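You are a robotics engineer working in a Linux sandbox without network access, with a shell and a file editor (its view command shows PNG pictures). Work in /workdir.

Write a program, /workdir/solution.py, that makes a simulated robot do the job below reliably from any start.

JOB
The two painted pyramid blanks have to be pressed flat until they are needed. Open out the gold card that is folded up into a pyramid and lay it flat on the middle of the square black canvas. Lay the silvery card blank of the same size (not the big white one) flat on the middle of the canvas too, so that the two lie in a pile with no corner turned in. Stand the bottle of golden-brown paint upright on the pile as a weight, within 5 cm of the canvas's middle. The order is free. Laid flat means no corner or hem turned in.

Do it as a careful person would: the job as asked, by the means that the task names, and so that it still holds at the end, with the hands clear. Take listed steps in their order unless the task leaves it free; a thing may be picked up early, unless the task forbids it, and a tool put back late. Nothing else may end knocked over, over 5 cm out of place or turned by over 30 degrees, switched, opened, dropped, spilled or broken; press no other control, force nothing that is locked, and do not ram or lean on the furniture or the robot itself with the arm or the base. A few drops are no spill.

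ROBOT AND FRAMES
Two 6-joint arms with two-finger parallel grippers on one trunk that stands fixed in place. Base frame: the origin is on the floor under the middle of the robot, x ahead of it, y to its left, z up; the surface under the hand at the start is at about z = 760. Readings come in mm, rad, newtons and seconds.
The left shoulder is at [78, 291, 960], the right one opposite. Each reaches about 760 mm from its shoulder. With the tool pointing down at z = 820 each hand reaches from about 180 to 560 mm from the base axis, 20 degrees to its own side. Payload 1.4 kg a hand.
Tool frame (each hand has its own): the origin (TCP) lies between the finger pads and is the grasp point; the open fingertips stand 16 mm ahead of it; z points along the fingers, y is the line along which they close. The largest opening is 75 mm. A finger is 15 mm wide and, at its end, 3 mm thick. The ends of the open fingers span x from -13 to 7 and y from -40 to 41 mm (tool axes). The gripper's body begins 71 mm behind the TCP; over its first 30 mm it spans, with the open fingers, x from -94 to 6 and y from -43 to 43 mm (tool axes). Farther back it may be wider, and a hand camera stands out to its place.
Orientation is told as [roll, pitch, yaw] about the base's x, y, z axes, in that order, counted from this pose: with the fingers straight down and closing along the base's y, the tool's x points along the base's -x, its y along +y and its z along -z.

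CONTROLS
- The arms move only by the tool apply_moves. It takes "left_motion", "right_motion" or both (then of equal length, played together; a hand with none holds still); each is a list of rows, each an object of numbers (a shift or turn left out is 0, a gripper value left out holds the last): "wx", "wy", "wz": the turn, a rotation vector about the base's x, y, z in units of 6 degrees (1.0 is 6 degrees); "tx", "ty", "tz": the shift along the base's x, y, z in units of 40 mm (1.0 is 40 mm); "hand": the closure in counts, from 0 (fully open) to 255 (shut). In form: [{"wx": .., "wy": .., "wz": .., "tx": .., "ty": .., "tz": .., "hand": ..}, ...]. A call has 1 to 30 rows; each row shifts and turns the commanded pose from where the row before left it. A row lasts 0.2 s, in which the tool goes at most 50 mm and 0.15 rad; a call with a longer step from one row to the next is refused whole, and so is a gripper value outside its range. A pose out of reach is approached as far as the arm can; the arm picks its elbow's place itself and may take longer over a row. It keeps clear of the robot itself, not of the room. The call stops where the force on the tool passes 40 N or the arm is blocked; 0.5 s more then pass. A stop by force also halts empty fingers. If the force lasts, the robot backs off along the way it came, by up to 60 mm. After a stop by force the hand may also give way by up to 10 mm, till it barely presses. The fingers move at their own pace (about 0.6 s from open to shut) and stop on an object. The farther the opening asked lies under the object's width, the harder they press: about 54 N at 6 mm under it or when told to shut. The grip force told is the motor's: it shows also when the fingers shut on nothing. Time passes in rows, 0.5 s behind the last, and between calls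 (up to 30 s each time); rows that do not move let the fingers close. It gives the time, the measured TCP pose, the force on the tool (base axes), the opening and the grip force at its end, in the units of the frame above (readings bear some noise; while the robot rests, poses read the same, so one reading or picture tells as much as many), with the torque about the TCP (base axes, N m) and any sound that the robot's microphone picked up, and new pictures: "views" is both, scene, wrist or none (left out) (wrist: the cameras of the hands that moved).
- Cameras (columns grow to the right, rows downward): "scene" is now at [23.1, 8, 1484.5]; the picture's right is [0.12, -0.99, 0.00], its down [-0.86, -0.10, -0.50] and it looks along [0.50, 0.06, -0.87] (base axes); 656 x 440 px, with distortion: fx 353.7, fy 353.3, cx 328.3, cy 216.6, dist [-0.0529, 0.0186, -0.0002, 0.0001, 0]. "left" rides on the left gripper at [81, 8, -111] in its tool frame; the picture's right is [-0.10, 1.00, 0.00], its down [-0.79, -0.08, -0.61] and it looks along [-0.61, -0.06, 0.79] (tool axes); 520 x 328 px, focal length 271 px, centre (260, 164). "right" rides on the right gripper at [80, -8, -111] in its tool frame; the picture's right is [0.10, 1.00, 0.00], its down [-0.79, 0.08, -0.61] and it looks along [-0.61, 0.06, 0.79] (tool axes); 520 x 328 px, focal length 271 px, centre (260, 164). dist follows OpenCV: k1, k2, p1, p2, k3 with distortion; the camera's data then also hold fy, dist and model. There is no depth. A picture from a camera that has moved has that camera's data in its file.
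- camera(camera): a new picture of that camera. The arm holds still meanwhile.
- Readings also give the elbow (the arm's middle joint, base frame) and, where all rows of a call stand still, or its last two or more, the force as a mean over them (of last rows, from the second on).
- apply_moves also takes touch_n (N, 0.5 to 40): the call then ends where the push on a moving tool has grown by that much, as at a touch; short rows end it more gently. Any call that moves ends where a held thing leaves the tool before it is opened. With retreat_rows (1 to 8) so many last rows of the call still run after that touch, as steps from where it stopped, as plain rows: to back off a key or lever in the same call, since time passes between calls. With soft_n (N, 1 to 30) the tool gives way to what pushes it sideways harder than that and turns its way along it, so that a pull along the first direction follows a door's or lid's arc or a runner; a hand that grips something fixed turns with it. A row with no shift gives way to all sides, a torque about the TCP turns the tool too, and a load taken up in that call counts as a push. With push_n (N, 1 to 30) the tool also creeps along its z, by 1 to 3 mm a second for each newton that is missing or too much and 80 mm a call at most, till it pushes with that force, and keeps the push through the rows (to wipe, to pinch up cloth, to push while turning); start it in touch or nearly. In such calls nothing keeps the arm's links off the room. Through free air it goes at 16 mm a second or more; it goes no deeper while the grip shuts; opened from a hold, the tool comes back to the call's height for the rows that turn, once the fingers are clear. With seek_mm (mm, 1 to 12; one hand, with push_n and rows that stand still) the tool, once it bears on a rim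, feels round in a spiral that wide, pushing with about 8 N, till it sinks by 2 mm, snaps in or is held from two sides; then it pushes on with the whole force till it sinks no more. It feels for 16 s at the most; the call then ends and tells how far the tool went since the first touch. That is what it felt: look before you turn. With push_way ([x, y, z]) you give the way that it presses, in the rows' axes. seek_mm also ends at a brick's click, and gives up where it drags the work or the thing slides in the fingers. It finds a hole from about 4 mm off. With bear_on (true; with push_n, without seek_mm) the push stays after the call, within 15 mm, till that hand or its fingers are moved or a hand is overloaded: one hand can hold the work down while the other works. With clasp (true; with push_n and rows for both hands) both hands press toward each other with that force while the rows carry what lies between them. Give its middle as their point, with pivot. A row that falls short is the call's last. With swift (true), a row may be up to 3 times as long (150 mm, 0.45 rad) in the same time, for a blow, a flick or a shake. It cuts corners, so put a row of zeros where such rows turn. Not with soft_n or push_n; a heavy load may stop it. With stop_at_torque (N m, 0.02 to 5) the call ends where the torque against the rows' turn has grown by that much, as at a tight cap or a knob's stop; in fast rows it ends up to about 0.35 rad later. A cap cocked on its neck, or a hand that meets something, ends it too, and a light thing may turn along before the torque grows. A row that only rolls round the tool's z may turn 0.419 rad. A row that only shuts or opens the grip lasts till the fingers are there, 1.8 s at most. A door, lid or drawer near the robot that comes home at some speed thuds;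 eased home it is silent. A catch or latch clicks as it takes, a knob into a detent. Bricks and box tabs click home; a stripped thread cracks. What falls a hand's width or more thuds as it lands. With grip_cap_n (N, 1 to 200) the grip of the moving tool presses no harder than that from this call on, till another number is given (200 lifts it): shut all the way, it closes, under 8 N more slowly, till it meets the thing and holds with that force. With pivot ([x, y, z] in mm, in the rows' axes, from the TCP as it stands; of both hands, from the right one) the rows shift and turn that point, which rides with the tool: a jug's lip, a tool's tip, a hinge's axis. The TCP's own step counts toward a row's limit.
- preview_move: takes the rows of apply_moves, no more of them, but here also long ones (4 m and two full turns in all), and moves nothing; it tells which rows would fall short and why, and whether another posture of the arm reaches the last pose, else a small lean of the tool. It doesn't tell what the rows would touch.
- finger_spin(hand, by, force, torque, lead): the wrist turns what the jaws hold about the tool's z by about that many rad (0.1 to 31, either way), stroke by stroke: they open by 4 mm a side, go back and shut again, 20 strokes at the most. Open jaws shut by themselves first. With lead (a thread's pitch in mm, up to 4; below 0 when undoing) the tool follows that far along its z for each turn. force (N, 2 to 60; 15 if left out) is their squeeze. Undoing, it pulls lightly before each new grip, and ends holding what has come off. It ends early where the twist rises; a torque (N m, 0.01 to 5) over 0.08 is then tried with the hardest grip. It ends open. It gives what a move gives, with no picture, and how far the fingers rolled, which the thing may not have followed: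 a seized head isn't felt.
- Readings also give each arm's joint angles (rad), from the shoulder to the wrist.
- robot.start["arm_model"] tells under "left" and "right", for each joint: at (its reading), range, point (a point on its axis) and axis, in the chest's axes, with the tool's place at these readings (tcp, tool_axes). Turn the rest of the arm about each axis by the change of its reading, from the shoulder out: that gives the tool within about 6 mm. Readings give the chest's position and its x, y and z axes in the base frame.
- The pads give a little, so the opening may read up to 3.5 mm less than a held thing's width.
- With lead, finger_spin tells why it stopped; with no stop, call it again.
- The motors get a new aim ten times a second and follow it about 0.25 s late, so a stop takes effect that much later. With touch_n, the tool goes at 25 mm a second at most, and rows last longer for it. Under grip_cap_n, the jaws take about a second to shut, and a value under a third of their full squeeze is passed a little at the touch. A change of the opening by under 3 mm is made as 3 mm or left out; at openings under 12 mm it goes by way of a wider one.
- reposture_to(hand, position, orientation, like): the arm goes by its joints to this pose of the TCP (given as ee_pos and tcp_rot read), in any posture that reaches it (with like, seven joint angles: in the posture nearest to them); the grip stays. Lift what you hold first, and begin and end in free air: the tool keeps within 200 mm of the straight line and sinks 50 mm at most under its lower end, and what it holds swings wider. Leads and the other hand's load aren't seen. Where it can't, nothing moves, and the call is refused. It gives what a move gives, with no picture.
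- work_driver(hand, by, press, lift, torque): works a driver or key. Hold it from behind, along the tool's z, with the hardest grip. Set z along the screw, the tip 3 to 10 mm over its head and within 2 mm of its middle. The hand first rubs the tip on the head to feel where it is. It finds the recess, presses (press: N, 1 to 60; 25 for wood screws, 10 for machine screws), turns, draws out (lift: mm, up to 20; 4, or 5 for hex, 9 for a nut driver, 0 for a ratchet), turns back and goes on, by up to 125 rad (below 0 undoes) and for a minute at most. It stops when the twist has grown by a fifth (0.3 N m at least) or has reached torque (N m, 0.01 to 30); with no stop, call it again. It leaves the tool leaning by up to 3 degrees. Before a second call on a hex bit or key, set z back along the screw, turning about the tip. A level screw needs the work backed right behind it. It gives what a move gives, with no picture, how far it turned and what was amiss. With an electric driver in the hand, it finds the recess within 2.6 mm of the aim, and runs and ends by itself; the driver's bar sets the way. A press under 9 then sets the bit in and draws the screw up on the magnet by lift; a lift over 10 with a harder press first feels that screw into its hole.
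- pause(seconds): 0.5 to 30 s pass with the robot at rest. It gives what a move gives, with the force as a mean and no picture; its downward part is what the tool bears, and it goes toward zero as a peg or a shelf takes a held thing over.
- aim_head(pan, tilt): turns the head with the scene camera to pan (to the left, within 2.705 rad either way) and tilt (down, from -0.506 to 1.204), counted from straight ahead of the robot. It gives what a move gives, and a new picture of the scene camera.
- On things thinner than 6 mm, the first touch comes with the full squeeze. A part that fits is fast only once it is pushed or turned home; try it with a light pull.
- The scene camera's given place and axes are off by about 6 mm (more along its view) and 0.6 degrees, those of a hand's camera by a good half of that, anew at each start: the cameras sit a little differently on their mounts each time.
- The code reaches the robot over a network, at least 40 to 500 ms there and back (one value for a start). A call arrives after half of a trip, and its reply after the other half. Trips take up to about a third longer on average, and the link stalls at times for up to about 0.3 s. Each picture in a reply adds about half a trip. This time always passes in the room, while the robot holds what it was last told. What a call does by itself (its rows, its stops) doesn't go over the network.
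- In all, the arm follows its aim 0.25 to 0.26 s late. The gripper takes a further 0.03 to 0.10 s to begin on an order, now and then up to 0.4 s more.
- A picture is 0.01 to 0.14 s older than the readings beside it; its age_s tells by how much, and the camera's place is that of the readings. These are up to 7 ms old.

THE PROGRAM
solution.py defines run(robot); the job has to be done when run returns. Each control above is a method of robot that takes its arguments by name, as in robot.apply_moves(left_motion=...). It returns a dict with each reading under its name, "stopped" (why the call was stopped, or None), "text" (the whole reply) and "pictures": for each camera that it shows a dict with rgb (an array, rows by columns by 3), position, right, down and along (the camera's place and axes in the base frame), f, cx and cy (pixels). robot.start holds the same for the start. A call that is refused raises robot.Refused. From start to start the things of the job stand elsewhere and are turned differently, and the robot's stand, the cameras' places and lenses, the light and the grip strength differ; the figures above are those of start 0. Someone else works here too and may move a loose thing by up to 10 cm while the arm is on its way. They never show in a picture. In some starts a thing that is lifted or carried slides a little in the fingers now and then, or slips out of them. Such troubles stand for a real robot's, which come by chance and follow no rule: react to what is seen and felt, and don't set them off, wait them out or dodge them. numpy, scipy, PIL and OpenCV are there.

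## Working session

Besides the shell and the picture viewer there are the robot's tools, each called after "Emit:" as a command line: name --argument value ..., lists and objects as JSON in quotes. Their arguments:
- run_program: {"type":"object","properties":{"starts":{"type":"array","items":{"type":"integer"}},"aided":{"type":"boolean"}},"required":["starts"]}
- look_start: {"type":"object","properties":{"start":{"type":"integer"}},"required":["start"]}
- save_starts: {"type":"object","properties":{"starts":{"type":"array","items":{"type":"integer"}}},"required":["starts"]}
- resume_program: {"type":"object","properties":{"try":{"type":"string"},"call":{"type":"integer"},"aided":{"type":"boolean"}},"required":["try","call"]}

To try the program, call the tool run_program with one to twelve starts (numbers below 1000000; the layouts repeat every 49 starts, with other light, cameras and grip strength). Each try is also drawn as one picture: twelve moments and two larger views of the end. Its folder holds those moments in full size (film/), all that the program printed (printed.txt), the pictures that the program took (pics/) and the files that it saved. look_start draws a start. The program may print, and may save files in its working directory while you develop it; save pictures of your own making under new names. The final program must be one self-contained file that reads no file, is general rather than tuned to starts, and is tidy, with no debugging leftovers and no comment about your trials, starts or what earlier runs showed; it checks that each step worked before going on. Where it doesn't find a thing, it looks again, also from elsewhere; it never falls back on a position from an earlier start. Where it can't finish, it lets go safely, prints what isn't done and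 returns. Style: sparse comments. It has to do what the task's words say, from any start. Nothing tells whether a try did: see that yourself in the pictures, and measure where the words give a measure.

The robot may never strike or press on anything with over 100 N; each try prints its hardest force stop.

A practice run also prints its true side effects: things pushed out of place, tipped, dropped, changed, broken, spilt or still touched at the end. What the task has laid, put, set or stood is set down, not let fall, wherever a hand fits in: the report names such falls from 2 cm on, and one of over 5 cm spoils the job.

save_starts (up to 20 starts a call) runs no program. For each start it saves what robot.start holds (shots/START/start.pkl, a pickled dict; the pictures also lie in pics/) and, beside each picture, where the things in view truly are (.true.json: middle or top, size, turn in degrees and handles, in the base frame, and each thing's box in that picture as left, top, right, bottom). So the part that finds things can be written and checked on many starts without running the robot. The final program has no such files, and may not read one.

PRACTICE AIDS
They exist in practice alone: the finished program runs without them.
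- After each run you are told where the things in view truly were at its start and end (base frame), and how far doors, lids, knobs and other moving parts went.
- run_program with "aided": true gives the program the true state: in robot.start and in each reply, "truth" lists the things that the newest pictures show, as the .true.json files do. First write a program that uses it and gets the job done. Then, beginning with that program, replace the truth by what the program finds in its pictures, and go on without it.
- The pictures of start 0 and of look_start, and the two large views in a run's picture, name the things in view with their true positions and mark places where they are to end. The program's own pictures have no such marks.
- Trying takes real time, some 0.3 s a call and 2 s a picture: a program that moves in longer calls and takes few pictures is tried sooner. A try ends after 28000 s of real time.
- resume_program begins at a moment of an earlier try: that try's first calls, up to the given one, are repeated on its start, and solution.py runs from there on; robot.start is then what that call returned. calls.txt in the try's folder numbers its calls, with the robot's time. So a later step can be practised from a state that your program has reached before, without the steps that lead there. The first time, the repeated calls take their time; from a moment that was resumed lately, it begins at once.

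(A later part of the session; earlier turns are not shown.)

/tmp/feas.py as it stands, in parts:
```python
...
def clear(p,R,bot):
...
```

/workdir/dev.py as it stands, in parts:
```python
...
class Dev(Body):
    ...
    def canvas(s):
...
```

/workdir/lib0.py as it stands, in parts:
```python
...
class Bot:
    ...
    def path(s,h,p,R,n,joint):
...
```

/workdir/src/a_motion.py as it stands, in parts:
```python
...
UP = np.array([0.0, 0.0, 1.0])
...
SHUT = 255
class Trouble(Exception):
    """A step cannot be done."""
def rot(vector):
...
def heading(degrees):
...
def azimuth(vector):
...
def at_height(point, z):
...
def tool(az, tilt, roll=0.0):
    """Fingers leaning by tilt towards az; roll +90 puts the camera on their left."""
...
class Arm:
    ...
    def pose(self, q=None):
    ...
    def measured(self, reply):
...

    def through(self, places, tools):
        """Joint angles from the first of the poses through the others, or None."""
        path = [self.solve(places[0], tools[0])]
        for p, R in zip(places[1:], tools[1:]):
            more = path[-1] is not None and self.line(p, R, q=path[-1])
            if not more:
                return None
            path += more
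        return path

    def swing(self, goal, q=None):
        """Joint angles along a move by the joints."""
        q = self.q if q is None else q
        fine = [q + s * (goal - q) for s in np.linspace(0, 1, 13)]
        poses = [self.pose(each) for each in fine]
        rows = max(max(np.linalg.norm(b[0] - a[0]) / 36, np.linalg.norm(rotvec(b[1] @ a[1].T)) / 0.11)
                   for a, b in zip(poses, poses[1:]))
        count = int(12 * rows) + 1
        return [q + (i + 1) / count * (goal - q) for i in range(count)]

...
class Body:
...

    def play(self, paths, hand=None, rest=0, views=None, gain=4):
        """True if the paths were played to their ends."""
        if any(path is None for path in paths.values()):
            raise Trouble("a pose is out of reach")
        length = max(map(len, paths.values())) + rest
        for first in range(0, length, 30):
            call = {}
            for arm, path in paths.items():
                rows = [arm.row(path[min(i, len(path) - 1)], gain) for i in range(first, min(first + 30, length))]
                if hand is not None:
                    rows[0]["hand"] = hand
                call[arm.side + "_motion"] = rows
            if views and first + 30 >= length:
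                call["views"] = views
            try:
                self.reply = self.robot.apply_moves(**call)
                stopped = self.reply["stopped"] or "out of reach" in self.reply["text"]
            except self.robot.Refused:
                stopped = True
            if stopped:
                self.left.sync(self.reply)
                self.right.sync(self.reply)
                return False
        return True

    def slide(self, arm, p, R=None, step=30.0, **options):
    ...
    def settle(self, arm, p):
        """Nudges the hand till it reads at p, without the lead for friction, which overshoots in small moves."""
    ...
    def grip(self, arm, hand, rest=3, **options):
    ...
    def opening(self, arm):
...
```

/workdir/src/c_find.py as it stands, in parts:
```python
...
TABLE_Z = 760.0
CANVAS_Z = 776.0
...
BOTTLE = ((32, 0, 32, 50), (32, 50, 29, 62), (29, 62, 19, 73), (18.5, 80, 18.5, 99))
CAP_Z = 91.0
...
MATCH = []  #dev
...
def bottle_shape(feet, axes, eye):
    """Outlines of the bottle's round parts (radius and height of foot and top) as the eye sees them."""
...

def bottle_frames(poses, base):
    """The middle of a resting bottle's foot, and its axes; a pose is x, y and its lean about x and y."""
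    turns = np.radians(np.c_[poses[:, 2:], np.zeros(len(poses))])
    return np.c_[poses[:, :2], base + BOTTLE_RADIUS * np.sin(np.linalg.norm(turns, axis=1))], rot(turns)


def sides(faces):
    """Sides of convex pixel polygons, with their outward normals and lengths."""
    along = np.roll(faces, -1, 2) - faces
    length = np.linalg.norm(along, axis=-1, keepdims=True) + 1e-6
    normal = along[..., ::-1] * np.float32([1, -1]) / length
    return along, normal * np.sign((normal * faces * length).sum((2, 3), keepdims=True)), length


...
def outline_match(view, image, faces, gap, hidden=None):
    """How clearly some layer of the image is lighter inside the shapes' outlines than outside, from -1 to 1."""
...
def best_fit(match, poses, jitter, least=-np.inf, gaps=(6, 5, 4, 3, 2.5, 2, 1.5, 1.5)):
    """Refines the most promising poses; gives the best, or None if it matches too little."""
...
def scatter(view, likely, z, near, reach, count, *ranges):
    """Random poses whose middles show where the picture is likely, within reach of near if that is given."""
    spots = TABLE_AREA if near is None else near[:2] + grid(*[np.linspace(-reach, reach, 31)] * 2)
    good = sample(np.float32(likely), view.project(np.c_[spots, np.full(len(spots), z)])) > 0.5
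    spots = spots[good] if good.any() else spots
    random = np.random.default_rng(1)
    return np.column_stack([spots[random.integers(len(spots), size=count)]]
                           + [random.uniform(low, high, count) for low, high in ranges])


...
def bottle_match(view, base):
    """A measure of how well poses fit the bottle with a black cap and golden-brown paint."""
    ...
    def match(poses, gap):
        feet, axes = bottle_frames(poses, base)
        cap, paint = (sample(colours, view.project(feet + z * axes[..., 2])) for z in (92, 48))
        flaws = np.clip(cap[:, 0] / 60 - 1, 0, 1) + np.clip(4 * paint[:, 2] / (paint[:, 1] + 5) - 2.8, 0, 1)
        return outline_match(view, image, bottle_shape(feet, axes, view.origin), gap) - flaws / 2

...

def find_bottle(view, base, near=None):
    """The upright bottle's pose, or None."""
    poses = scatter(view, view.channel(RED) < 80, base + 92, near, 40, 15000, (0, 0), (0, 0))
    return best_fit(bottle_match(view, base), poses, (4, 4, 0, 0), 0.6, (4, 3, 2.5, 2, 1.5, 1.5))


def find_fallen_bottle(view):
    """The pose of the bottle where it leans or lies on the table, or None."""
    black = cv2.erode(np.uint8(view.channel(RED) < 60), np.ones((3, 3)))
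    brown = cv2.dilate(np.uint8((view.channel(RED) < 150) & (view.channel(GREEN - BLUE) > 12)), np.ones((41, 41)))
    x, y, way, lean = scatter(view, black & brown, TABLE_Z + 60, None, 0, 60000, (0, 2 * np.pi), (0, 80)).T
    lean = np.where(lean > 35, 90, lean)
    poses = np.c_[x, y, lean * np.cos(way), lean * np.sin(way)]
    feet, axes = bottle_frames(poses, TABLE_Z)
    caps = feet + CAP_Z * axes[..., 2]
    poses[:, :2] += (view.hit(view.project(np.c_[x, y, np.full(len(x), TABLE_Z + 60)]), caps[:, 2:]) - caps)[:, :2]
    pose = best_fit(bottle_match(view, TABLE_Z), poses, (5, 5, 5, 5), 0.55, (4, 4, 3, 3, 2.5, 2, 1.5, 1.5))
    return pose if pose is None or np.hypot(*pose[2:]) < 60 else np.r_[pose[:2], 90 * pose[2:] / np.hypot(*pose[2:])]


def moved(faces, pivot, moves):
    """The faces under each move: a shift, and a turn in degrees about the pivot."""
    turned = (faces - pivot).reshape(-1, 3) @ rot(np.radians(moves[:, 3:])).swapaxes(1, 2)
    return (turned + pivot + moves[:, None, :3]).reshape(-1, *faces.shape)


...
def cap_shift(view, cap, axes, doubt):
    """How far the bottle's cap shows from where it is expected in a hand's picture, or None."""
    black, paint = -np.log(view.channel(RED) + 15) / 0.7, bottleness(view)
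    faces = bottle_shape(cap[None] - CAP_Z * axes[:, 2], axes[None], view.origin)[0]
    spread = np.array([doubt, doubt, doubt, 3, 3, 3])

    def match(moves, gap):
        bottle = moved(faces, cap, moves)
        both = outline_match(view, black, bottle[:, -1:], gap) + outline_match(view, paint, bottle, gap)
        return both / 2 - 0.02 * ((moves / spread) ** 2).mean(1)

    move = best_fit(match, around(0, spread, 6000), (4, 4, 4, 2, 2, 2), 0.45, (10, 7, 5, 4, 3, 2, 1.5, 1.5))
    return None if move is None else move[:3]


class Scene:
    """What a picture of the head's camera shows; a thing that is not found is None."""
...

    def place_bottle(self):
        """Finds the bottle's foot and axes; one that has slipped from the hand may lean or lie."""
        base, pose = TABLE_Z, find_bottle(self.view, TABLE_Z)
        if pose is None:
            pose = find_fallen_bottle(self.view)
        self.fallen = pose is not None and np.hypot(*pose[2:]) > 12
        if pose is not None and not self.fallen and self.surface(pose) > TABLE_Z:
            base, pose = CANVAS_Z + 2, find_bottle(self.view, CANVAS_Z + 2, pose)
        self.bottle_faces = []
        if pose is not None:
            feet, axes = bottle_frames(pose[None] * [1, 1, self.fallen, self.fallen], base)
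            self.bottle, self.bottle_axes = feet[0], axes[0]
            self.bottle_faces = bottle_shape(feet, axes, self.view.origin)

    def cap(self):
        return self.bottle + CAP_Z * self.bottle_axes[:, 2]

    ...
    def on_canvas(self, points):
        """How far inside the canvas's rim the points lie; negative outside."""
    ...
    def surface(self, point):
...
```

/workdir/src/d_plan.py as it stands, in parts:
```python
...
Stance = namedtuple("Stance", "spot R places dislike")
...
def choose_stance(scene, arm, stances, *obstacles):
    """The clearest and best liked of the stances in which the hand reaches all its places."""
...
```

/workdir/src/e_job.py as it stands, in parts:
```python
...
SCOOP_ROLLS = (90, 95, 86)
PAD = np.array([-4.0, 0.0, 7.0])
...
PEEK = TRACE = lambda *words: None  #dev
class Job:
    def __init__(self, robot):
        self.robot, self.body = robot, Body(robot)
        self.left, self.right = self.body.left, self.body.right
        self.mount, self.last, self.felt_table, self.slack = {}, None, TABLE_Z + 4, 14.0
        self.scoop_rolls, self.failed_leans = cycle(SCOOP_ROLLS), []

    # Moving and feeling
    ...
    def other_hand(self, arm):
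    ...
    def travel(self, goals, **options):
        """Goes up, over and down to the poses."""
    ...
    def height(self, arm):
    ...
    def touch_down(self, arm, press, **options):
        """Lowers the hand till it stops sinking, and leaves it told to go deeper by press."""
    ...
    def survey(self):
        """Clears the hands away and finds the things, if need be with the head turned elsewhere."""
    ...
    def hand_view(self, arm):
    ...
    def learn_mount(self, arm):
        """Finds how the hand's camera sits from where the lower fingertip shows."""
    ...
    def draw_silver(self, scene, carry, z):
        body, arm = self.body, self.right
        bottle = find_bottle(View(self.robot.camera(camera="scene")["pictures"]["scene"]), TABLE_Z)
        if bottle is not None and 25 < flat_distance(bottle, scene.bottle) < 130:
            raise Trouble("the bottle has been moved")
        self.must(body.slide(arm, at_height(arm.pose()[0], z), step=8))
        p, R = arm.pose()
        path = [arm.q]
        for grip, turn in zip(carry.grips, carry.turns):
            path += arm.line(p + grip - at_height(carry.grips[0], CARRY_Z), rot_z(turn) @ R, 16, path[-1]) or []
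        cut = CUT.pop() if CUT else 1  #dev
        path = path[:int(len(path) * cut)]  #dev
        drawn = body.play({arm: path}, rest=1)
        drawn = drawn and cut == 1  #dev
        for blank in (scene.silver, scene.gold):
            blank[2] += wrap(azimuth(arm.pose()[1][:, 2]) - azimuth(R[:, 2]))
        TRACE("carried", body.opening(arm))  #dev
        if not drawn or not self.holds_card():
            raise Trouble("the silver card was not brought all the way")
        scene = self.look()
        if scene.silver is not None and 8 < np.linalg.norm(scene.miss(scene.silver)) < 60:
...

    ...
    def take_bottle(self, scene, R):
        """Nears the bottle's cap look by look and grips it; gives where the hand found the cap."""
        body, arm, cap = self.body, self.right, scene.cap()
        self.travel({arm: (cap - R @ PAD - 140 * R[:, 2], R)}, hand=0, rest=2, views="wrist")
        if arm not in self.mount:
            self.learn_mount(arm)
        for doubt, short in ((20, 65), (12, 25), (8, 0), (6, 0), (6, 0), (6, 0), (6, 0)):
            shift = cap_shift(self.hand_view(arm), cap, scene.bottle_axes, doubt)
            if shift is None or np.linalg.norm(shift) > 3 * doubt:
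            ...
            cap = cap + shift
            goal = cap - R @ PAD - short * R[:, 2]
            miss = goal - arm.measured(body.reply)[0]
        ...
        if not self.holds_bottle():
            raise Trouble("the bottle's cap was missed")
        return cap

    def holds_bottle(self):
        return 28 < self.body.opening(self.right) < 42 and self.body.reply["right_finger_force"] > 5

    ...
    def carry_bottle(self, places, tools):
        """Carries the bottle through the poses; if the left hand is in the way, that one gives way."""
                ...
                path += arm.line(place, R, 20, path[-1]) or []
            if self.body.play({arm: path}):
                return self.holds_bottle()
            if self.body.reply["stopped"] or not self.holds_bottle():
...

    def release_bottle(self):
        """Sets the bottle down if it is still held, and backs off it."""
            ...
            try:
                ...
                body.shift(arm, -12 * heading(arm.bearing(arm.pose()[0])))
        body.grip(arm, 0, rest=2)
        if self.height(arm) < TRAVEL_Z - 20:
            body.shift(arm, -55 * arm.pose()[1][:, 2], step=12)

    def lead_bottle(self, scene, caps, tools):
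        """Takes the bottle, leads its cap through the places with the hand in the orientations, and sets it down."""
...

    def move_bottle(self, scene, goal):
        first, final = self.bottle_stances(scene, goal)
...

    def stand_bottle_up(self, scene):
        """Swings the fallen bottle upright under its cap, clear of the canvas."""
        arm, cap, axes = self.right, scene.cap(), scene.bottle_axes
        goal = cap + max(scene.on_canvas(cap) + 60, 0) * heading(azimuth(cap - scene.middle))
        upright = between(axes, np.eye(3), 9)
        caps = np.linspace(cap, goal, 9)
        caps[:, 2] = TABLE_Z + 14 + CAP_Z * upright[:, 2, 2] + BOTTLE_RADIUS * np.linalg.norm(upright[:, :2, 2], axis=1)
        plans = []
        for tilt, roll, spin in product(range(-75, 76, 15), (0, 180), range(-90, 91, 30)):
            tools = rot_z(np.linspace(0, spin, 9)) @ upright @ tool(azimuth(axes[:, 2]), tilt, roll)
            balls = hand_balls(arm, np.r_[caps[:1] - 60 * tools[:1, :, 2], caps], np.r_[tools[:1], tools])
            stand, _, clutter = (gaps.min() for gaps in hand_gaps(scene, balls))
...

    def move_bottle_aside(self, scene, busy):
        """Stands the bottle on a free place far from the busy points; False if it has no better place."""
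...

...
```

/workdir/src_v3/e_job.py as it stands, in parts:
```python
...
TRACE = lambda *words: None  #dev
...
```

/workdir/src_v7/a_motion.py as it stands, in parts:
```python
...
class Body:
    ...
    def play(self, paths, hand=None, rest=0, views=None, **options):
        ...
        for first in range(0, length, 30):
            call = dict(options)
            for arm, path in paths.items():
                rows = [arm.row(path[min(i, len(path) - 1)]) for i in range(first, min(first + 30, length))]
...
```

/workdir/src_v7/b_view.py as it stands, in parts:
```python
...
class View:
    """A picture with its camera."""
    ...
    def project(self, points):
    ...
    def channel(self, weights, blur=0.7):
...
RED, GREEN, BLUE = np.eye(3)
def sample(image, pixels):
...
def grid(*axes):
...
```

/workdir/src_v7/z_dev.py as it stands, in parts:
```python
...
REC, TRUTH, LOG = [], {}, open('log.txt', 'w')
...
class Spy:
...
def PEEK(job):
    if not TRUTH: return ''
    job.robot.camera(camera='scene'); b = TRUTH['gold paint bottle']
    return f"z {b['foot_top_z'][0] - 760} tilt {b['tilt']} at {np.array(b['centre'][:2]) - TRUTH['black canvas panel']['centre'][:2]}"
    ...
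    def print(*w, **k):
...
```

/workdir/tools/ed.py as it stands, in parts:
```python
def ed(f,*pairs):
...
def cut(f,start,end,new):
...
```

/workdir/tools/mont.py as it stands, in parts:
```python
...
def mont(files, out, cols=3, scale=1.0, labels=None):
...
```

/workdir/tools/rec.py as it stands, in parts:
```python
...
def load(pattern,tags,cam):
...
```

```bash
cd /workdir && python - <<'E'
import sys; sys.path.insert(0,'tools')
from ed import *
ed('a_motion.py','def play(self, paths, hand=None, rest=0, views=None, gain=4):','def play(self, paths, hand=None, rest=0, views=None, gain=4, **options):',
'            call = {}\n','            call = dict(options)\n')
cut('c_find.py','def bottle_frames(poses, base):','def sides(faces):','''def bottle_frames(poses, base):
    """The middle of a resting bottle's foot, and its axes; a pose is x, y and its lean about x and y."""
    axes = rot(np.radians(np.c_[poses[:, 2:], np.zeros(len(poses))]))
    rims = np.reshape(BOTTLE, (-1, 2))
    drop = np.c_[np.linalg.norm(axes[:, :2, 2], axis=1), -axes[:, 2, 2]] @ rims.T
    return np.c_[poses[:, :2], base + drop.max(1)], axes


''')
ed('c_find.py','''        cap, paint = (sample(colours, view.project(feet + z * axes[..., 2])) for z in (92, 48))
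        flaws = np.clip(cap[:, 0] / 60 - 1, 0, 1) + np.clip''','''        cap, paint = (sample(colours, view.project(feet + z * axes[..., 2] + up * UP)) for z, up in ((92, 6), (48, 0)))
        flaws = np.clip(cap[:, 0] / 60 - 1, 0, 1) + np.clip''',
'''(0, 2 * np.pi), (0, 80)).T
    lean = np.where(lean > 35, 90, lean)
''','''(0, 2 * np.pi), (0, 90)).T
    lean = np.select([lean < 35, lean < 62], [lean, 90], 106)
''','''    pose = best_fit(bottle_match(view, TABLE_Z), poses, (5, 5, 5, 5), 0.55, (4, 4, 3, 3, 2.5, 2, 1.5, 1.5))
    return pose if pose is None or np.hypot(*pose[2:]) < 60 else np.r_[pose[:2], 90 * pose[2:] / np.hypot(*pose[2:])]
''','''    return best_fit(bottle_match(view, TABLE_Z), poses, (5, 5, 5, 5), 0.55, (4, 4, 3, 3, 2.5, 2, 1.5, 1.5))
''')
E
cat > /tmp/tfb.py <<'E'
import sys,pickle,time
sys.path[:0]=['/workdir/src','/workdir/tools']
from c_find import *
from rec import load
np.set_printoptions(suppress=True,precision=2,linewidth=200)
for pat in sys.argv[1:]:
  n={}
  for run,tag,p,T,rep in load(pat,'survey|_run','scene'):
    b=T['gold paint bottle'];key=(run,tuple(b['centre']))
    if b['tilt']<5: continue
    n[key]=n.get(key,0)+1
    if n[key]>3: continue
    v=View(p);MATCH.clear();find_bottle(v,760.);q=find_fallen_bottle(v)
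    if q is None: print(run,b['tilt'],None,np.round(MATCH,2));continue
    f,ax=bottle_frames(q[None],760.)
    print(run,b['tilt'],round(np.hypot(*q[2:])),'az',round(azimuth(ax[0,:,2])),(f[0]+47*ax[0,:,2]-b['centre']).round(),np.round(MATCH,2))
E
python /tmp/tfb.py 042 044; for s in 136 140; do grep -n "LOOK" runs/044_start$s/log.txt | cut -c1-12 | tr '\n' ' '; grep -n DROP runs/044_start$s/log.txt; done
```

```text
042_start133 90 90 az -75 [-4. 11.  0.] [0.46 0.7 ]
044_start136 106 103 az -44 [ 1.  9. -0.] [0.46 0.75]
044_start136 106 None [0.46 0.4 ]
044_start136 106 None [0.45 0.39]
044_start137 18 21 az 145 [ 14. -12.   1.] [0.61 0.74]
044_start138 90 103 az -29 [ 484. -297.   -0.] [0.44 0.75]
044_start138 90 103 az -30 [ 484. -298.   -0.] [0.44 0.75]
044_start138 90 103 az -29 [ 483. -298.   -0.] [0.44 0.75]
044_start138 90 103 az -30 [ 492. -285.   -0.] [0.46 0.74]
044_start138 90 103 az -28 [ 491. -284.   -0.] [0.45 0.75]
044_start138 90 103 az -27 [ 493. -284.   -0.] [0.47 0.74]
044_start139 106 None [0.46 0.39]
044_start139 106 None [0.49 0.4 ]
044_start139 106 None [0.39 0.39]
044_start140 90 93 az -61 [-0.  9.  0.] [0.42 0.69]
044_start140 90 88 az -63 [-2. 10.  2.] [0.42 0.68]
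044_start140 90 88 az -63 [-2. 11.  2.] [0.42 0.69]
044_start141 19 21 az 156 [13. -2.  1.] [0.73 0.75]
1:[3] LOOK c 13:[45] LOOK 15:[51] LOOK 19:[64] LOOK 27:[88] LOOK 39:[117] LOO 42:[120] LOO 44:[123] LOO 46:[126] LOO 49:[129] LOO 51:[132] LOO 54:[135] LOO 56:[138] LOO 58:[141] LOO 61:[144] LOO 64:[147] LOO 67:[150] LOO 70:[153] LOO 36:DROP -13 -> z -16.0 tilt 106 at [ 186. -126.]
1:[3] LOOK c 15:[52] LOOK 17:[58] LOOK 21:[71] LOOK 33:[100] LOO 36:[103] LOO 39:[106] LOO 42:[109] LOO 45:[112] LOO 48:[115] LOO 51:[118] LOO 54:[121] LOO 30:DROP -3 -> z -3.0 tilt 90 at [  78. -195.]
```

```bash
cd /workdir && python - <<'E'
import sys; sys.path.insert(0,'tools')
from ed import *
cut('c_find.py','def find_bottle(view, base, near=None):','def moved(faces','''def find_bottle(view, base, near=None, least=0.54):
    """The upright bottle's pose, or None."""
    poses = scatter(view, view.channel(RED) < 80, base + 92, near, 40, 15000, (0, 0), (0, 0))
    return best_fit(bottle_match(view, base), poses, (4, 4, 0, 0), least, (4, 3, 2.5, 2, 1.5, 1.5))


def find_fallen_bottle(view, near):
    """The pose of the bottle where it lies on the table, level or with its cap down, or None."""
    red, green, blue = map(view.channel, (RED, GREEN, BLUE))
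    brown = (green > 0.45 * red) & (green < 0.9 * red) & (blue < 0.75 * green)
    x, y, way, lean = scatter(view, brown, TABLE_Z + 33, near, 420, 40000, (0, 2 * np.pi), (86, 108)).T
    poses, match = np.c_[x - 35 * np.sin(way), y + 35 * np.cos(way), lean * np.cos(way), lean * np.sin(way)], bottle_match(view, TABLE_Z)

    def lying(poses, gap):
        return match(poses, gap) - np.maximum(abs(np.hypot(*poses[:, 2:].T) - 98) - 8, 0) / 50

    return best_fit(lying, poses, (5, 5, 5, 5), 0.58, (4, 4, 3, 3, 2.5, 2, 1.5, 1.5))


''')
ed('c_find.py','grid(*[np.linspace(-reach, reach, 31)] * 2)','grid(*[np.arange(-reach, reach, 4.0)] * 2)')
cut('c_find.py','    def place_bottle(self):','    def cap(self):','''    def place_bottle(self):
        """Finds the bottle's foot and axes; one that has slipped from the hand may lie on its side."""
        view, base, self.bottle_faces = self.view, TABLE_Z, []
        pose = find_bottle(view, base, least=0.68)
        if pose is None:
            pose = find_fallen_bottle(view, self.middle)
        if pose is None:
            pose = find_bottle(view, base)
        self.fallen = pose is not None and pose[2:].any()
        if pose is not None and not self.fallen and self.surface(pose) > TABLE_Z:
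            base, pose = CANVAS_Z + 2, find_bottle(view, CANVAS_Z + 2, pose)
        if pose is not None:
            feet, axes = bottle_frames(pose[None], base)
            self.bottle, self.bottle_axes, self.bottle_faces = feet[0], axes[0], bottle_shape(feet, axes, view.origin)

''')
E
sed -i 's/q=find_fallen_bottle(v)/q=find_fallen_bottle(v,np.array(T["black canvas panel"]["centre"]))/' /tmp/tfb.py; python /tmp/tfb.py 042 044
```

```text
042_start133 90 90 az -75 [-4. 10.  0.] [0.46 0.7 ]
044_start136 106 103 az -43 [ 1.  9. -0.] [0.46 0.75]
044_start136 106 103 az -44 [ 0.  9. -0.] [0.46 0.74]
044_start136 106 104 az -43 [ 4.  7. -0.] [0.45 0.74]
044_start137 18 106 az -46 [ 19. -12. -22.] [0.61 0.68]
044_start138 90 92 az -61 [-2.  1.  0.] [0.44 0.68]
044_start138 90 96 az -59 [-2.  1.  0.] [0.44 0.69]
044_start138 90 96 az -59 [-1. -0.  0.] [0.44 0.69]
044_start138 90 93 az -60 [-2.  1.  0.] [0.46 0.7 ]
044_start138 90 93 az -60 [-2.  1.  0.] [0.45 0.7 ]
044_start138 90 92 az -60 [-2.  1.  0.] [0.47 0.7 ]
044_start139 106 97 az -39 [10. -7.  0.] [0.46 0.71]
044_start139 106 97 az -39 [ 9. -8.  0.] [0.49 0.7 ]
044_start139 106 98 az -39 [13. -9.  0.] [0.39 0.62]
044_start140 90 94 az -59 [-0.  9.  0.] [0.42 0.7 ]
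044_start140 90 93 az -61 [-0.  9.  0.] [0.42 0.69]
044_start140 90 94 az -60 [-1.  9.  0.] [0.42 0.7 ]
044_start141 19 106 az -28 [ 29.  -8. -22.] [0.73 0.77]
```

```bash
cd /workdir && python - <<'E'
import sys; sys.path.insert(0,'tools')
from ed import *
ed('c_find.py','''def find_bottle(view, base, near=None, least=0.54):''','''def find_bottle(view, base, near=None):''',
'(4, 4, 0, 0), least, (4','(4, 4, 0, 0), 0.55, (4',
'''        pose = find_bottle(view, base, least=0.68)
        if pose is None:
            pose = find_fallen_bottle(view, self.middle)
        if pose is None:
            pose = find_bottle(view, base)
        self.fallen = pose is not None and pose[2:].any()
        if pose is not None and not self.fallen and self.surface(pose) > TABLE_Z:
''','''        pose = find_bottle(view, base)
        self.fallen = pose is None
        if self.fallen:
            pose = find_fallen_bottle(view, self.middle)
        elif self.surface(pose) > TABLE_Z:
''')
E
cat > /tmp/e9.py <<'E'
def _run(robot):
    job=Job(robot);body,arm=job.body,job.right
    scene=job.survey()
    cap,az=scene.cap(),azimuth(scene.bottle_axes[:,2])
    R=tool(az,30)
    job.take_bottle(scene,R)
    p=arm.pose()[0]
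    for force in (12,8,5,3,2,1):
        body.grip(arm,SHUT,rest=3,grip_cap_n=force)
        body.slide(arm,p+(TABLE_Z+110-cap[2])*UP,step=10,rest=3)
        print(force,body.opening(arm),body.reply['right_finger_force'],PEEK(job))
        if TRUTH['gold paint bottle']['tilt']<8 or body.opening(arm)<20: break
E
python tools/exp.py /tmp/e9.py
```

```text
(no output)
```

Emit:
resume_program --try "044_start136" --call 117 --aided true

```text
start 136: the program crashed; ended at 222 s after 4 calls; force stops 0; side effects: gold paint tipped; picture: runs/045_start136/film.png
truly, at the start (base frame, mm): folded gold pyramid middle [726.0, 142.0, 792.0], its own corners [[603.0, 150.0, 767.0], [603.0, 141.0, 767.0], [789.0, 32.0, 762.0], [795.0, 248.0, 762.0]], 73% lying open; middle of the canvas top [355.0, -23.0, 775.0], turned -129.0 degrees; top silver blank middle [672.0, 139.0, 764.0], its own corners [[774.0, 1.0, 764.0], [828.0, 210.0, 761.0], [615.0, 263.0, 767.0], [558.0, 59.0, 766.0]], 100% lying open; gold paint bottle middle [622.0, -122.0, 807.0], turned -72.0 degrees; black canvas panel middle [355.0, -23.0, 768.0], turned -129.0 degrees; gold paint cap middle [622.0, -122.0, 849.0], turned -72.0 degrees; dial middle [290.0, -470.0, 808.0], turned to 0.0 degrees (shut 0.0, open 355.0); kitchen timer middle [290.0, -470.0, 777.0], turned 100.0 degrees; dish of gold paint middle [590.0, -380.0, 774.0], turned 90.0 degrees
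truly, at the end (base frame, mm): folded gold pyramid middle [357.0, -21.0, 786.0], its own corners [[196.0, -57.0, 778.0], [352.0, -185.0, 776.0], [494.0, -23.0, 780.0], [328.0, 114.0, 779.0]], 100% lying open; middle of the canvas top [355.0, -23.0, 775.0], turned -129.0 degrees; top silver blank middle [347.0, -30.0, 777.0], its own corners [[518.0, -25.0, 777.0], [378.0, 139.0, 777.0], [212.0, -5.0, 777.0], [348.0, -170.0, 779.0]], 100% lying open; gold paint bottle middle [541.0, -149.0, 792.0], turned 162.0 degrees; gold paint cap middle [571.0, -176.0, 780.0], turned 162.0 degrees; black canvas panel middle [355.0, -23.0, 768.0], turned -129.0 degrees; dish of gold paint middle [590.0, -380.0, 774.0], turned 90.0 degrees; dish of silver paint middle [690.0, -380.0, 774.0], turned 90.0 degrees; brush rinsing jar middle [450.0, -500.0, 807.0], turned 90.0 degrees; big white pyramid blank middle [564.0, 436.0, 761.0], its own corners [[426.0, 594.0, 762.0], [361.0, 334.0, 761.0], [656.0, 286.0, 764.0], [698.0, 545.0, 765.0]], 100% lying open; dial middle [290.0, -470.0, 808.0], turned to 0.0 degrees (shut 0.0, open 355.0); kitchen timer middle [290.0, -470.0, 777.0], turned 100.0 degrees
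truly, parts that move: dial turns from 0 (shut) to 355 (open) degrees: 0 at the start, 0 to 0 on the way, 0 at the end
Traceback (most recent call last):
  File "solution.py", line 1474, in run
    _run(Spy(robot))
    ~~~~^^^^^^^^^^^^
  File "solution.py", line 1483, in _run
    job.take_bottle(scene,R)
    ~~~~~~~~~~~~~~~^^^^^^^^^
  File "solution.py", line 1228, in take_bottle
    raise Trouble("the bottle is not where it was")
<run_path>.Trouble: the bottle is not where it was
```

```bash
cd /workdir && cut -c1-200 runs/045_start136/log.txt; python tools/rec.py 045 take_bottle right 2 1.3
```

```text
[3] LOOK can [354. -17.  51.] sil [9, 8, 40, 0] gold [-9, -10, 230, 31] bot [154, -91, 802] [0.84 0.45 0.74 0.82 0.81 0.56]
    TRUE 
mount [ 1.1 -0.7  0.5]
```

View /workdir/view/a.png

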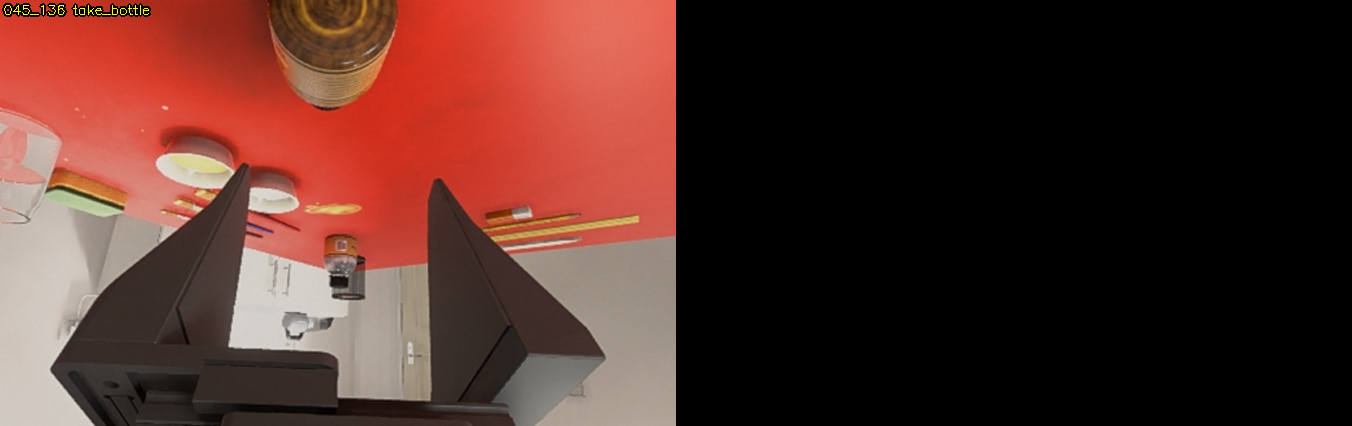

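```bash
cd /workdir && cat > /tmp/e9.py <<'E'
def _run(robot):
    job=Job(robot);body,arm=job.body,job.right
    scene=job.survey()
    cap,az=scene.cap(),azimuth(scene.bottle_axes[:,2])
    R=tool(az,25)
    true=np.array([571,-176,780.])+3*heading(az)
    print('cap',cap.round(),true)
    job.travel({arm:(cap-R@PAD+110*UP-30*heading(az),R)},hand=0,rest=2,views='wrist')
    job.learn_mount(arm)
    for up,back in ((110,30),(80,15),(55,0),(35,0)):
        body.slide(arm,cap-R@PAD+up*UP-back*heading(az),rest=2,views='wrist')
        s=cap_shift(job.hand_view(arm),cap,scene.bottle_axes,12);print(up,s,MATCH[-1])
    body.slide(arm,true-R@PAD+20*UP,step=8)
    job.touch_down(arm,-4)
    body.grip(arm,SHUT,rest=4)
    p=arm.pose()[0]
    print(body.opening(arm),PEEK(job))
    for force in (12,8,5,3,2,1):
        body.grip(arm,SHUT,rest=3,grip_cap_n=force)
        body.slide(arm,p+(TABLE_Z+110-cap[2])*UP,step=10,rest=3)
        print(force,body.opening(arm),body.reply['right_finger_force'],PEEK(job))
        if TRUTH['gold paint bottle']['tilt']<8 or body.opening(arm)<20: break
E
sed -i "s/    job.robot.camera(camera='scene'); b = TRUTH\['gold paint bottle'\]/    job.robot.camera(camera='scene'); b = TRUTH.get('gold paint bottle')\n    if not b: return ''/; s/np.array(b\['centre'\]\[:2\]) - TRUTH\['black canvas panel'\]\['centre'\]\[:2\]}\"$/np.array(b['centre'][:2]) - TRUTH.get('black canvas panel', {'centre': [0, 0]})['centre'][:2]}\"/" src/z_dev.py; python tools/exp.py /tmp/e9.py
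```

```text
(no output)
```

Emit:
resume_program --try "044_start136" --call 117 --aided true

```text
start 136: the program ran to its end; ended at 255 s after 29 calls; force stops 0; side effects: gold paint/cap is still touched; picture: runs/046_start136/film.png
truly, at the start (base frame, mm): folded gold pyramid middle [726.0, 142.0, 792.0], its own corners [[603.0, 150.0, 767.0], [603.0, 141.0, 767.0], [789.0, 32.0, 762.0], [795.0, 248.0, 762.0]], 73% lying open; middle of the canvas top [355.0, -23.0, 775.0], turned -129.0 degrees; top silver blank middle [672.0, 139.0, 764.0], its own corners [[774.0, 1.0, 764.0], [828.0, 210.0, 761.0], [615.0, 263.0, 767.0], [558.0, 59.0, 766.0]], 100% lying open; gold paint bottle middle [622.0, -122.0, 807.0], turned -72.0 degrees; black canvas panel middle [355.0, -23.0, 768.0], turned -129.0 degrees; gold paint cap middle [622.0, -122.0, 849.0], turned -72.0 degrees; dial middle [290.0, -470.0, 808.0], turned to 0.0 degrees (shut 0.0, open 355.0); kitchen timer middle [290.0, -470.0, 777.0], turned 100.0 degrees; dish of gold paint middle [590.0, -380.0, 774.0], turned 90.0 degrees
truly, at the end (base frame, mm): folded gold pyramid middle [357.0, -21.0, 786.0], its own corners [[196.0, -57.0, 778.0], [352.0, -185.0, 776.0], [494.0, -23.0, 780.0], [328.0, 114.0, 779.0]], 100% lying open; middle of the canvas top [355.0, -23.0, 775.0], turned -129.0 degrees; top silver blank middle [347.0, -30.0, 777.0], its own corners [[518.0, -25.0, 777.0], [378.0, 139.0, 777.0], [212.0, -5.0, 777.0], [348.0, -170.0, 779.0]], 100% lying open; gold paint bottle middle [557.0, -170.0, 811.0], turned -44.0 degrees; gold paint cap middle [559.0, -171.0, 854.0], turned -44.0 degrees; dish of gold paint middle [590.0, -380.0, 774.0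], turned 90.0 degrees; dish of silver paint middle [690.0, -380.0, 774.0], turned 90.0 degrees; black canvas panel middle [355.0, -23.0, 768.0], turned -129.0 degrees; brush rinsing jar middle [450.0, -500.0, 807.0], turned 90.0 degrees; wide flat brush middle [749.0, -480.0, 767.0], turned -178.0 degrees; dial middle [290.0, -470.0, 808.0], turned to 0.0 degrees (shut 0.0, open 355.0); medium flat brush middle [744.0, -539.0, 766.0], turned 178.0 degrees; eraser middle [970.0, -150.0, 766.0], turned 90.0 degrees; big white pyramid blank middle [564.0, 436.0, 761.0], its own corners [[426.0, 594.0, 762.0], [361.0, 334.0, 761.0], [656.0, 286.0, 764.0], [698.0, 545.0, 765.0]], 100% lying open; sponge middle [550.0, -610.0, 775.0]
truly, parts that move: dial turns from 0 (shut) to 355 (open) degrees: 0 at the start, 0 to 0 on the way, 0 at the end; small spray bottle trigger turns from 0 (shut) to 20 (open) degrees: -0 at the start, -0 to -0 on the way, -0 at the end
cap [ 572. -170.  782.] [ 573.15685205 -178.08518326  780.        ]
110 None 0.3868449433654647
80 None 0.3357205702312982
55 None 0.3421982980445509
35 None 0.2716826779601984
35.6 z -16.0 tilt 104 at [ 179. -120.]
12 36.4 13.6 z 31.0 tilt 71 at [ 175. -121.]
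8 36.4 11.1 z 22.0 tilt 63 at [ 177. -123.]
5 36.0 3.8 z 2.0 tilt 3 at [ 202. -147.]
```

```bash
cd /workdir; python tools/rec.py 046 '_run' right 3 0.8
```

```text
(no output)
```

View /workdir/view/a.png

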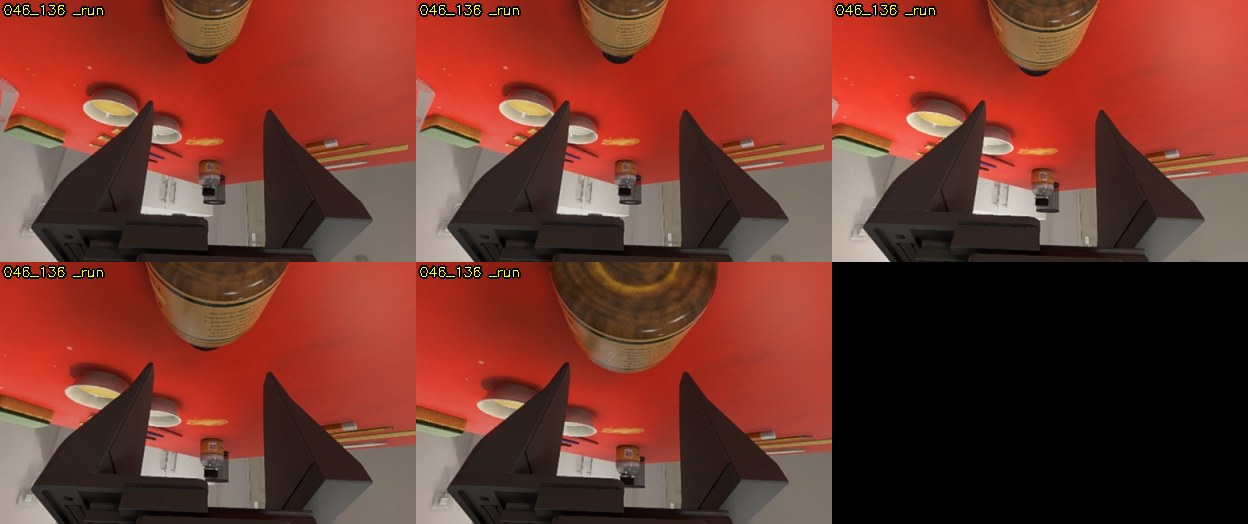

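```bash
cd /workdir && python - <<'E'
import sys; sys.path.insert(0,'tools')
from ed import *
ed('c_find.py','''    spread = np.array([doubt, doubt, doubt, 3, 3, 3])
''','''    spread, share = np.array([doubt, doubt, doubt, 3, 3, 3]), max(axes[2, 2], 0) / 2
''','''        both = outline_match(view, black, bottle[:, -1:], gap) + outline_match(view, paint, bottle, gap)
        return both / 2 - 0.02 * ((moves / spread) ** 2).mean(1)
''','''        by_cap, by_all = outline_match(view, black, bottle[:, -1:], gap), outline_match(view, paint, bottle, gap)
        return share * by_cap + (1 - share) * by_all - 0.02 * ((moves / spread) ** 2).mean(1)
''')
cut('a_motion.py','    def through(self, places, tools):','    def swing(self, goal','')
ed('e_job.py','''        body, arm, cap = self.body, self.right, scene.cap()
        self.travel({arm: (cap - R @ PAD - 140 * R[:, 2], R)}, hand=0, rest=2, views="wrist")
''','''        body, arm, cap = self.body, self.right, scene.cap()
        way, stages = (UP, [(15, 80), (10, 0)]) if scene.fallen else (-R[:, 2], [(20, 65), (12, 25)] + [(7, 0)] * 5)
        self.travel({arm: (cap - R @ PAD + 140 * way, R)}, hand=0, rest=2, views="wrist")
''','''        for doubt, short in ((20, 65), (12, 25), (8, 0), (6, 0), (6, 0), (6, 0), (6, 0)):
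''','''        for doubt, short in stages:
''','goal = cap - R @ PAD - short * R[:, 2]','goal = cap - R @ PAD + short * way',
'self.body.reply["right_finger_force"] > 5','self.body.reply["right_finger_force"] > 1',
'''        self.scoop_rolls, self.failed_leans = cycle(SCOOP_ROLLS), []
''','''        self.scoop_rolls, self.light_grips, self.failed_leans = cycle(SCOOP_ROLLS), cycle(LIGHT_GRIPS), []
''','''PAD = ''','''LIGHT_GRIPS, FULL_GRIP = (5, 3.5, 6.5), 200
PAD = ''')
cut('e_job.py','    def lead_bottle(self, scene, caps, tools):','    def move_bottle(self','''    def lead_bottle(self, scene, caps, tools, squeeze=FULL_GRIP):
        """Takes the bottle, leads its cap through the places with the hand in the orientations, and sets it down."""
        body, arm, shares = self.body, self.right, np.linspace(0, 0.85, len(caps))[:, None]
        try:
            shift = at_height(self.take_bottle(scene, tools[0]) - scene.cap(), 0)
            places = arm.measured(body.reply)[0] + caps - scene.cap() - (tools - tools[0]) @ PAD
            lifted = body.slide(arm, places[0], step=8, rest=1, grip_cap_n=squeeze) and self.holds_bottle()
            sag = np.clip(arm.pose()[0][2] - self.height(arm), 0, 14)
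            carried = lifted and self.carry_bottle(places + sag * UP, tools)
            TRACE("bottle over", body.opening(arm), "sag", round(sag), round(arm.pose()[0][2] - self.height(arm)), "true", PEEK(self))  #dev
            if not carried:
                raise Trouble("the bottle was not brought all the way")
            body.settle(arm, at_height(places[-1], self.height(arm)))
        finally:
            self.release_bottle()

''')
cut('e_job.py','    def stand_bottle_up(self, scene):','    def move_bottle_aside','''    def stand_bottle_up(self, scene):
        """Lifts the fallen bottle in so light a grip that it swings upright, and stands it clear of the canvas."""
        cap, az = scene.cap(), azimuth(scene.bottle_axes[:, 2])
        top = at_height(cap, TABLE_Z + CAP_Z + 20)
        goal = top + max(scene.on_canvas(cap) + 60, 0) * heading(azimuth(cap - scene.middle))
        stances = [Stance(cap, tool(az + turn, tilt), np.array([cap + 140 * UP, cap, goal]), abs(tilt - 20))
                   for turn, tilt in product((0, 180), range(-20, 46, 5))]
        R = choose_stance(scene, self.right, stances, self.other_hand(self.right)).R
        self.lead_bottle(scene, np.linspace(top, goal, 5), np.array([R] * 5), next(self.light_grips))

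''')
ed('e_job.py','''        body.grip(arm, 0, rest=2)
''','''        body.grip(arm, 0, rest=2, grip_cap_n=FULL_GRIP)
''')
E
grep -n "shares\|shift" src/e_job.py | sed -n 1,60p | grep -n "0.85\|lead\|places" 
```

```text
35:440:        body, arm, shares = self.body, self.right, np.linspace(0, 0.85, len(caps))[:, None]
```

```bash
cd /workdir && python - <<'E'
import sys; sys.path.insert(0,'tools')
from ed import *
ed('e_job.py','''        body, arm, shares = self.body, self.right, np.linspace(0, 0.85, len(caps))[:, None]
''','''        body, arm = self.body, self.right
''','''            shift = at_height(self.take_bottle(scene, tools[0]) - scene.cap(), 0)
''','''            self.take_bottle(scene, tools[0])
''','''            raise Trouble("the bottle's cap was missed")
        return cap
''','''            raise Trouble("the bottle's cap was missed")
''','and grips it; gives where the hand found the cap.','and grips it.',
'''            if self.body.play({arm: path}):
''','''            if self.body.play({arm: path}, grip_cap_n=FULL_GRIP):
''','step=8, rest=1, grip_cap_n=squeeze)','step=8, rest=2, grip_cap_n=squeeze)')
E
python build.py;  grep -n "LOOK" runs/044_start139/log.txt | cut -c1-12 | tr '\n' ' '; grep -n DROP runs/044_start139/log.txt
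```

```text
1:[3] LOOK c 15:[51] LOOK 17:[56] LOOK 21:[68] LOOK 29:[90] LOOK 41:[118] LOO 43:[121] LOO 45:[124] LOO 48:[127] LOO 50:[130] LOO 52:[133] LOO 55:[136] LOO 57:[139] LOO 59:[142] LOO 62:[145] LOO 64:[148] LOO 66:[151] LOO 69:[154] LOO 71:[157] LOO 73:[160] LOO 76:[163] LOO 78:[166] LOO 80:[169] LOO 83:[172] LOO 85:[175] LOO 87:[178] LOO 90:[181] LOO 92:[184] LOO 94:[187] LOO 97:[190] LOO 99:[193] LOO 101:[196] LO 38:DROP -16 -> z -24.0 tilt 106 at [ 153. -188.]
```

Emit:
resume_program --try "044_start136" --call 117 --aided true

```text
start 136: the program ran to its end; ended at 350 s after 43 calls; force stops 0; side effects: gold paint tipped; picture: runs/047_start136/film.png
truly, at the start (base frame, mm): folded gold pyramid middle [726.0, 142.0, 792.0], its own corners [[603.0, 150.0, 767.0], [603.0, 141.0, 767.0], [789.0, 32.0, 762.0], [795.0, 248.0, 762.0]], 73% lying open; middle of the canvas top [355.0, -23.0, 775.0], turned -129.0 degrees; top silver blank middle [672.0, 139.0, 764.0], its own corners [[774.0, 1.0, 764.0], [828.0, 210.0, 761.0], [615.0, 263.0, 767.0], [558.0, 59.0, 766.0]], 100% lying open; gold paint bottle middle [622.0, -122.0, 807.0], turned -72.0 degrees; black canvas panel middle [355.0, -23.0, 768.0], turned -129.0 degrees; gold paint cap middle [622.0, -122.0, 849.0], turned -72.0 degrees; dial middle [290.0, -470.0, 808.0], turned to 0.0 degrees (shut 0.0, open 355.0); kitchen timer middle [290.0, -470.0, 777.0], turned 100.0 degrees; dish of gold paint middle [590.0, -380.0, 774.0], turned 90.0 degrees
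truly, at the end (base frame, mm): folded gold pyramid middle [357.0, -21.0, 786.0], its own corners [[196.0, -57.0, 778.0], [352.0, -185.0, 776.0], [494.0, -23.0, 780.0], [328.0, 114.0, 779.0]], 100% lying open; middle of the canvas top [355.0, -23.0, 775.0], turned -129.0 degrees; top silver blank middle [347.0, -30.0, 777.0], its own corners [[518.0, -25.0, 777.0], [378.0, 139.0, 777.0], [212.0, -5.0, 777.0], [348.0, -170.0, 779.0]], 100% lying open; gold paint bottle middle [541.0, -149.0, 792.0], turned 162.0 degrees; small spray bottle trigger middle [320.0, -649.0, 940.0], turned to -0.0 degrees (shut 0.0, open 20.0); dial middle [290.0, -470.0, 808.0], turned to 0.0 degrees (shut 0.0, open 355.0); small spray bottle middle [310.0, -620.0, 872.0], turned 110.0 degrees; kitchen timer middle [290.0, -470.0, 777.0], turned 100.0 degrees; brush rinsing jar middle [450.0, -500.0, 807.0], turned 90.0 degrees; big white pyramid blank middle [564.0, 436.0, 761.0], its own corners [[426.0, 594.0, 762.0], [361.0, 334.0, 761.0], [656.0, 286.0, 764.0], [698.0, 545.0, 765.0]], 100% lying open; sponge middle [550.0, -610.0, 775.0]
truly, parts that move: dial turns from 0 (shut) to 355 (open) degrees: 0 at the start, 0 to 0 on the way, 0 at the end; small spray bottle trigger turns from 0 (shut) to 20 (open) degrees: -0 at the start, -0 to -0 on the way, -0 at the end
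Trouble: the bottle is not where it was
Trouble: the bottle is not where it was
Trouble: a pose is out of reach
Trouble: the bottle is not where it was
Trouble: the bottle is not where it was
Trouble: the bottle is not where it was
Trouble: the bottle is not where it was
Trouble: the bottle is not where it was
Not done: the gold card does not lie flat; the bottle does not stand on the canvas's middle; the bottle is not upright
```

Emit:
resume_program --try "044_start140" --call 100 --aided true

```text
start 140: the program ran to its end; ended at 277 s after 43 calls; force stops 0; side effects: gold paint tipped; gold paint was dropped, not set down; picture: runs/048_start140/film.png
truly, at the start (base frame, mm): folded gold pyramid middle [726.0, 142.0, 792.0], its own corners [[603.0, 150.0, 767.0], [603.0, 141.0, 767.0], [789.0, 32.0, 762.0], [795.0, 248.0, 762.0]], 73% lying open; middle of the canvas top [375.0, 6.0, 775.0], turned -153.0 degrees; top silver blank middle [672.0, 139.0, 764.0], its own corners [[774.0, 1.0, 764.0], [828.0, 210.0, 761.0], [615.0, 264.0, 767.0], [558.0, 59.0, 766.0]], 100% lying open; gold paint bottle middle [502.0, -239.0, 807.0], turned -176.0 degrees; gold paint cap middle [502.0, -239.0, 849.0], turned -176.0 degrees; black canvas panel middle [375.0, 6.0, 768.0], turned -153.0 degrees; dial middle [290.0, -470.0, 808.0], turned to 0.0 degrees (shut 0.0, open 355.0); kitchen timer middle [290.0, -470.0, 777.0], turned 100.0 degrees; brush rinsing jar middle [450.0, -500.0, 807.0], turned 90.0 degrees; dish of gold paint middle [590.0, -380.0, 774.0], turned 90.0 degrees
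truly, at the end (base frame, mm): folded gold pyramid middle [368.0, 6.0, 787.0], its own corners [[205.0, 8.0, 777.0], [322.0, -151.0, 778.0], [501.0, -30.0, 780.0], [373.0, 143.0, 779.0]], 100% lying open; middle of the canvas top [375.0, 6.0, 775.0], turned -153.0 degrees; top silver blank middle [368.0, -2.0, 777.0], its own corners [[536.0, -37.0, 777.0], [438.0, 155.0, 777.0], [243.0, 54.0, 777.0], [336.0, -138.0, 778.0]], 100% lying open; gold paint bottle middle [453.0, -189.0, 792.0], turned -153.0 degrees; small spray bottle trigger middle [321.0, -649.0, 940.0], turned to -0.0 degrees (shut 0.0, open 20.0); dial middle [290.0, -470.0, 808.0], turned to 0.0 degrees (shut 0.0, open 355.0); small spray bottle middle [310.0, -620.0, 872.0], turned 110.0 degrees; kitchen timer middle [290.0, -470.0, 777.0], turned 100.0 degrees; brush rinsing jar middle [450.0, -500.0, 807.0], turned 90.0 degrees; big white pyramid blank middle [564.0, 436.0, 761.0], its own corners [[425.0, 594.0, 762.0], [361.0, 334.0, 761.0], [656.0, 286.0, 764.0], [698.0, 545.0, 765.0]], 100% lying open; gold paint cap middle [473.0, -226.0, 792.0], turned -153.0 degrees; sponge middle [550.0, -610.0, 775.0]; dish of gold paint middle [590.0, -380.0, 774.0], turned 90.0 degrees
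truly, parts that move: dial turns from 0 (shut) to 355 (open) degrees: 0 at the start, 0 to 0 on the way, 0 at the end; small spray bottle trigger turns from 0 (shut) to 20 (open) degrees: -0 at the start, -0 to -0 on the way, -0 at the end
Trouble: the bottle is not where it was
Trouble: the bottle is not where it was
Trouble: the bottle is not where it was
Trouble: the bottle is not where it was
Trouble: the bottle is not where it was
Trouble: the bottle is not where it was
Trouble: the bottle is not where it was
Trouble: the bottle is not where it was
Not done: the gold card does not lie flat; the bottle does not stand on the canvas's middle; the bottle is not upright
```

```bash
cd /workdir && cat > /tmp/tl.py <<'E'
import sys,pickle,time
sys.path[:0]=['/workdir/src','/workdir/tools']
import c_find
from c_find import *
from rec import load
from mont import mont
np.set_printoptions(suppress=True,precision=2,linewidth=200)
bf=c_find.best_fit;got=[]
def spy(match,poses,jit,least=-9,*a):
    r=bf(match,poses,jit,-9,*a);got.append(r);return r
ims=[]
for pat in sys.argv[1:]:
    s=Scene(load(pat,'survey','scene')[0][2]);c_find.best_fit=spy
    for d in load(pat,'take_bottle|_run','right')[:3]:
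        v=View(d[2]);cap_shift(v,s.cap(),s.bottle_axes,15);m=got[-1];print(pat,m.round(),MATCH[-1])
        f=bottle_shape(s.bottle[None],s.bottle_axes[None],v.origin)[0]
        im=d[2]['rgb'][:,:,::-1].copy()
        for F,c in ((f,(255,0,0)),(moved(f,s.cap(),m[None])[0],(0,255,0))):
            for face in v.project(F): cv2.polylines(im,[np.int32(face)],True,c,1)
        ims.append(im[:170,120:420])
    c_find.best_fit=bf
mont(ims,'/workdir/view/a.png',3,1.4,['']*len(ims))
E
python /tmp/tl.py 046 047 048
```

```text
046 [  6. -13. -11.   2.   6.   1.] 0.47229333433575676
046 [  3. -11.  -8.   3.   5.  -1.] 0.4827288149890189
046 [ 10. -15. -15.   3.   6.  -1.] 0.46673830737593885
047 [-1. -6. -4.  1.  1.  0.] 0.3336488692161296
047 [ 2. -7. -8.  1.  0.  1.] 0.3364931384564218
047 [ 1. -6. -6. -1.  1.  1.] 0.34366952837358206
048 [ -1. -22. -19.   1.   1.  -1.] 0.3926356493050128
048 [ -2. -19. -13.   1.   1.  -1.] 0.39777143987521274
048 [ -4. -16.  -8.   0.  -1.  -3.] 0.4084730855472654
```

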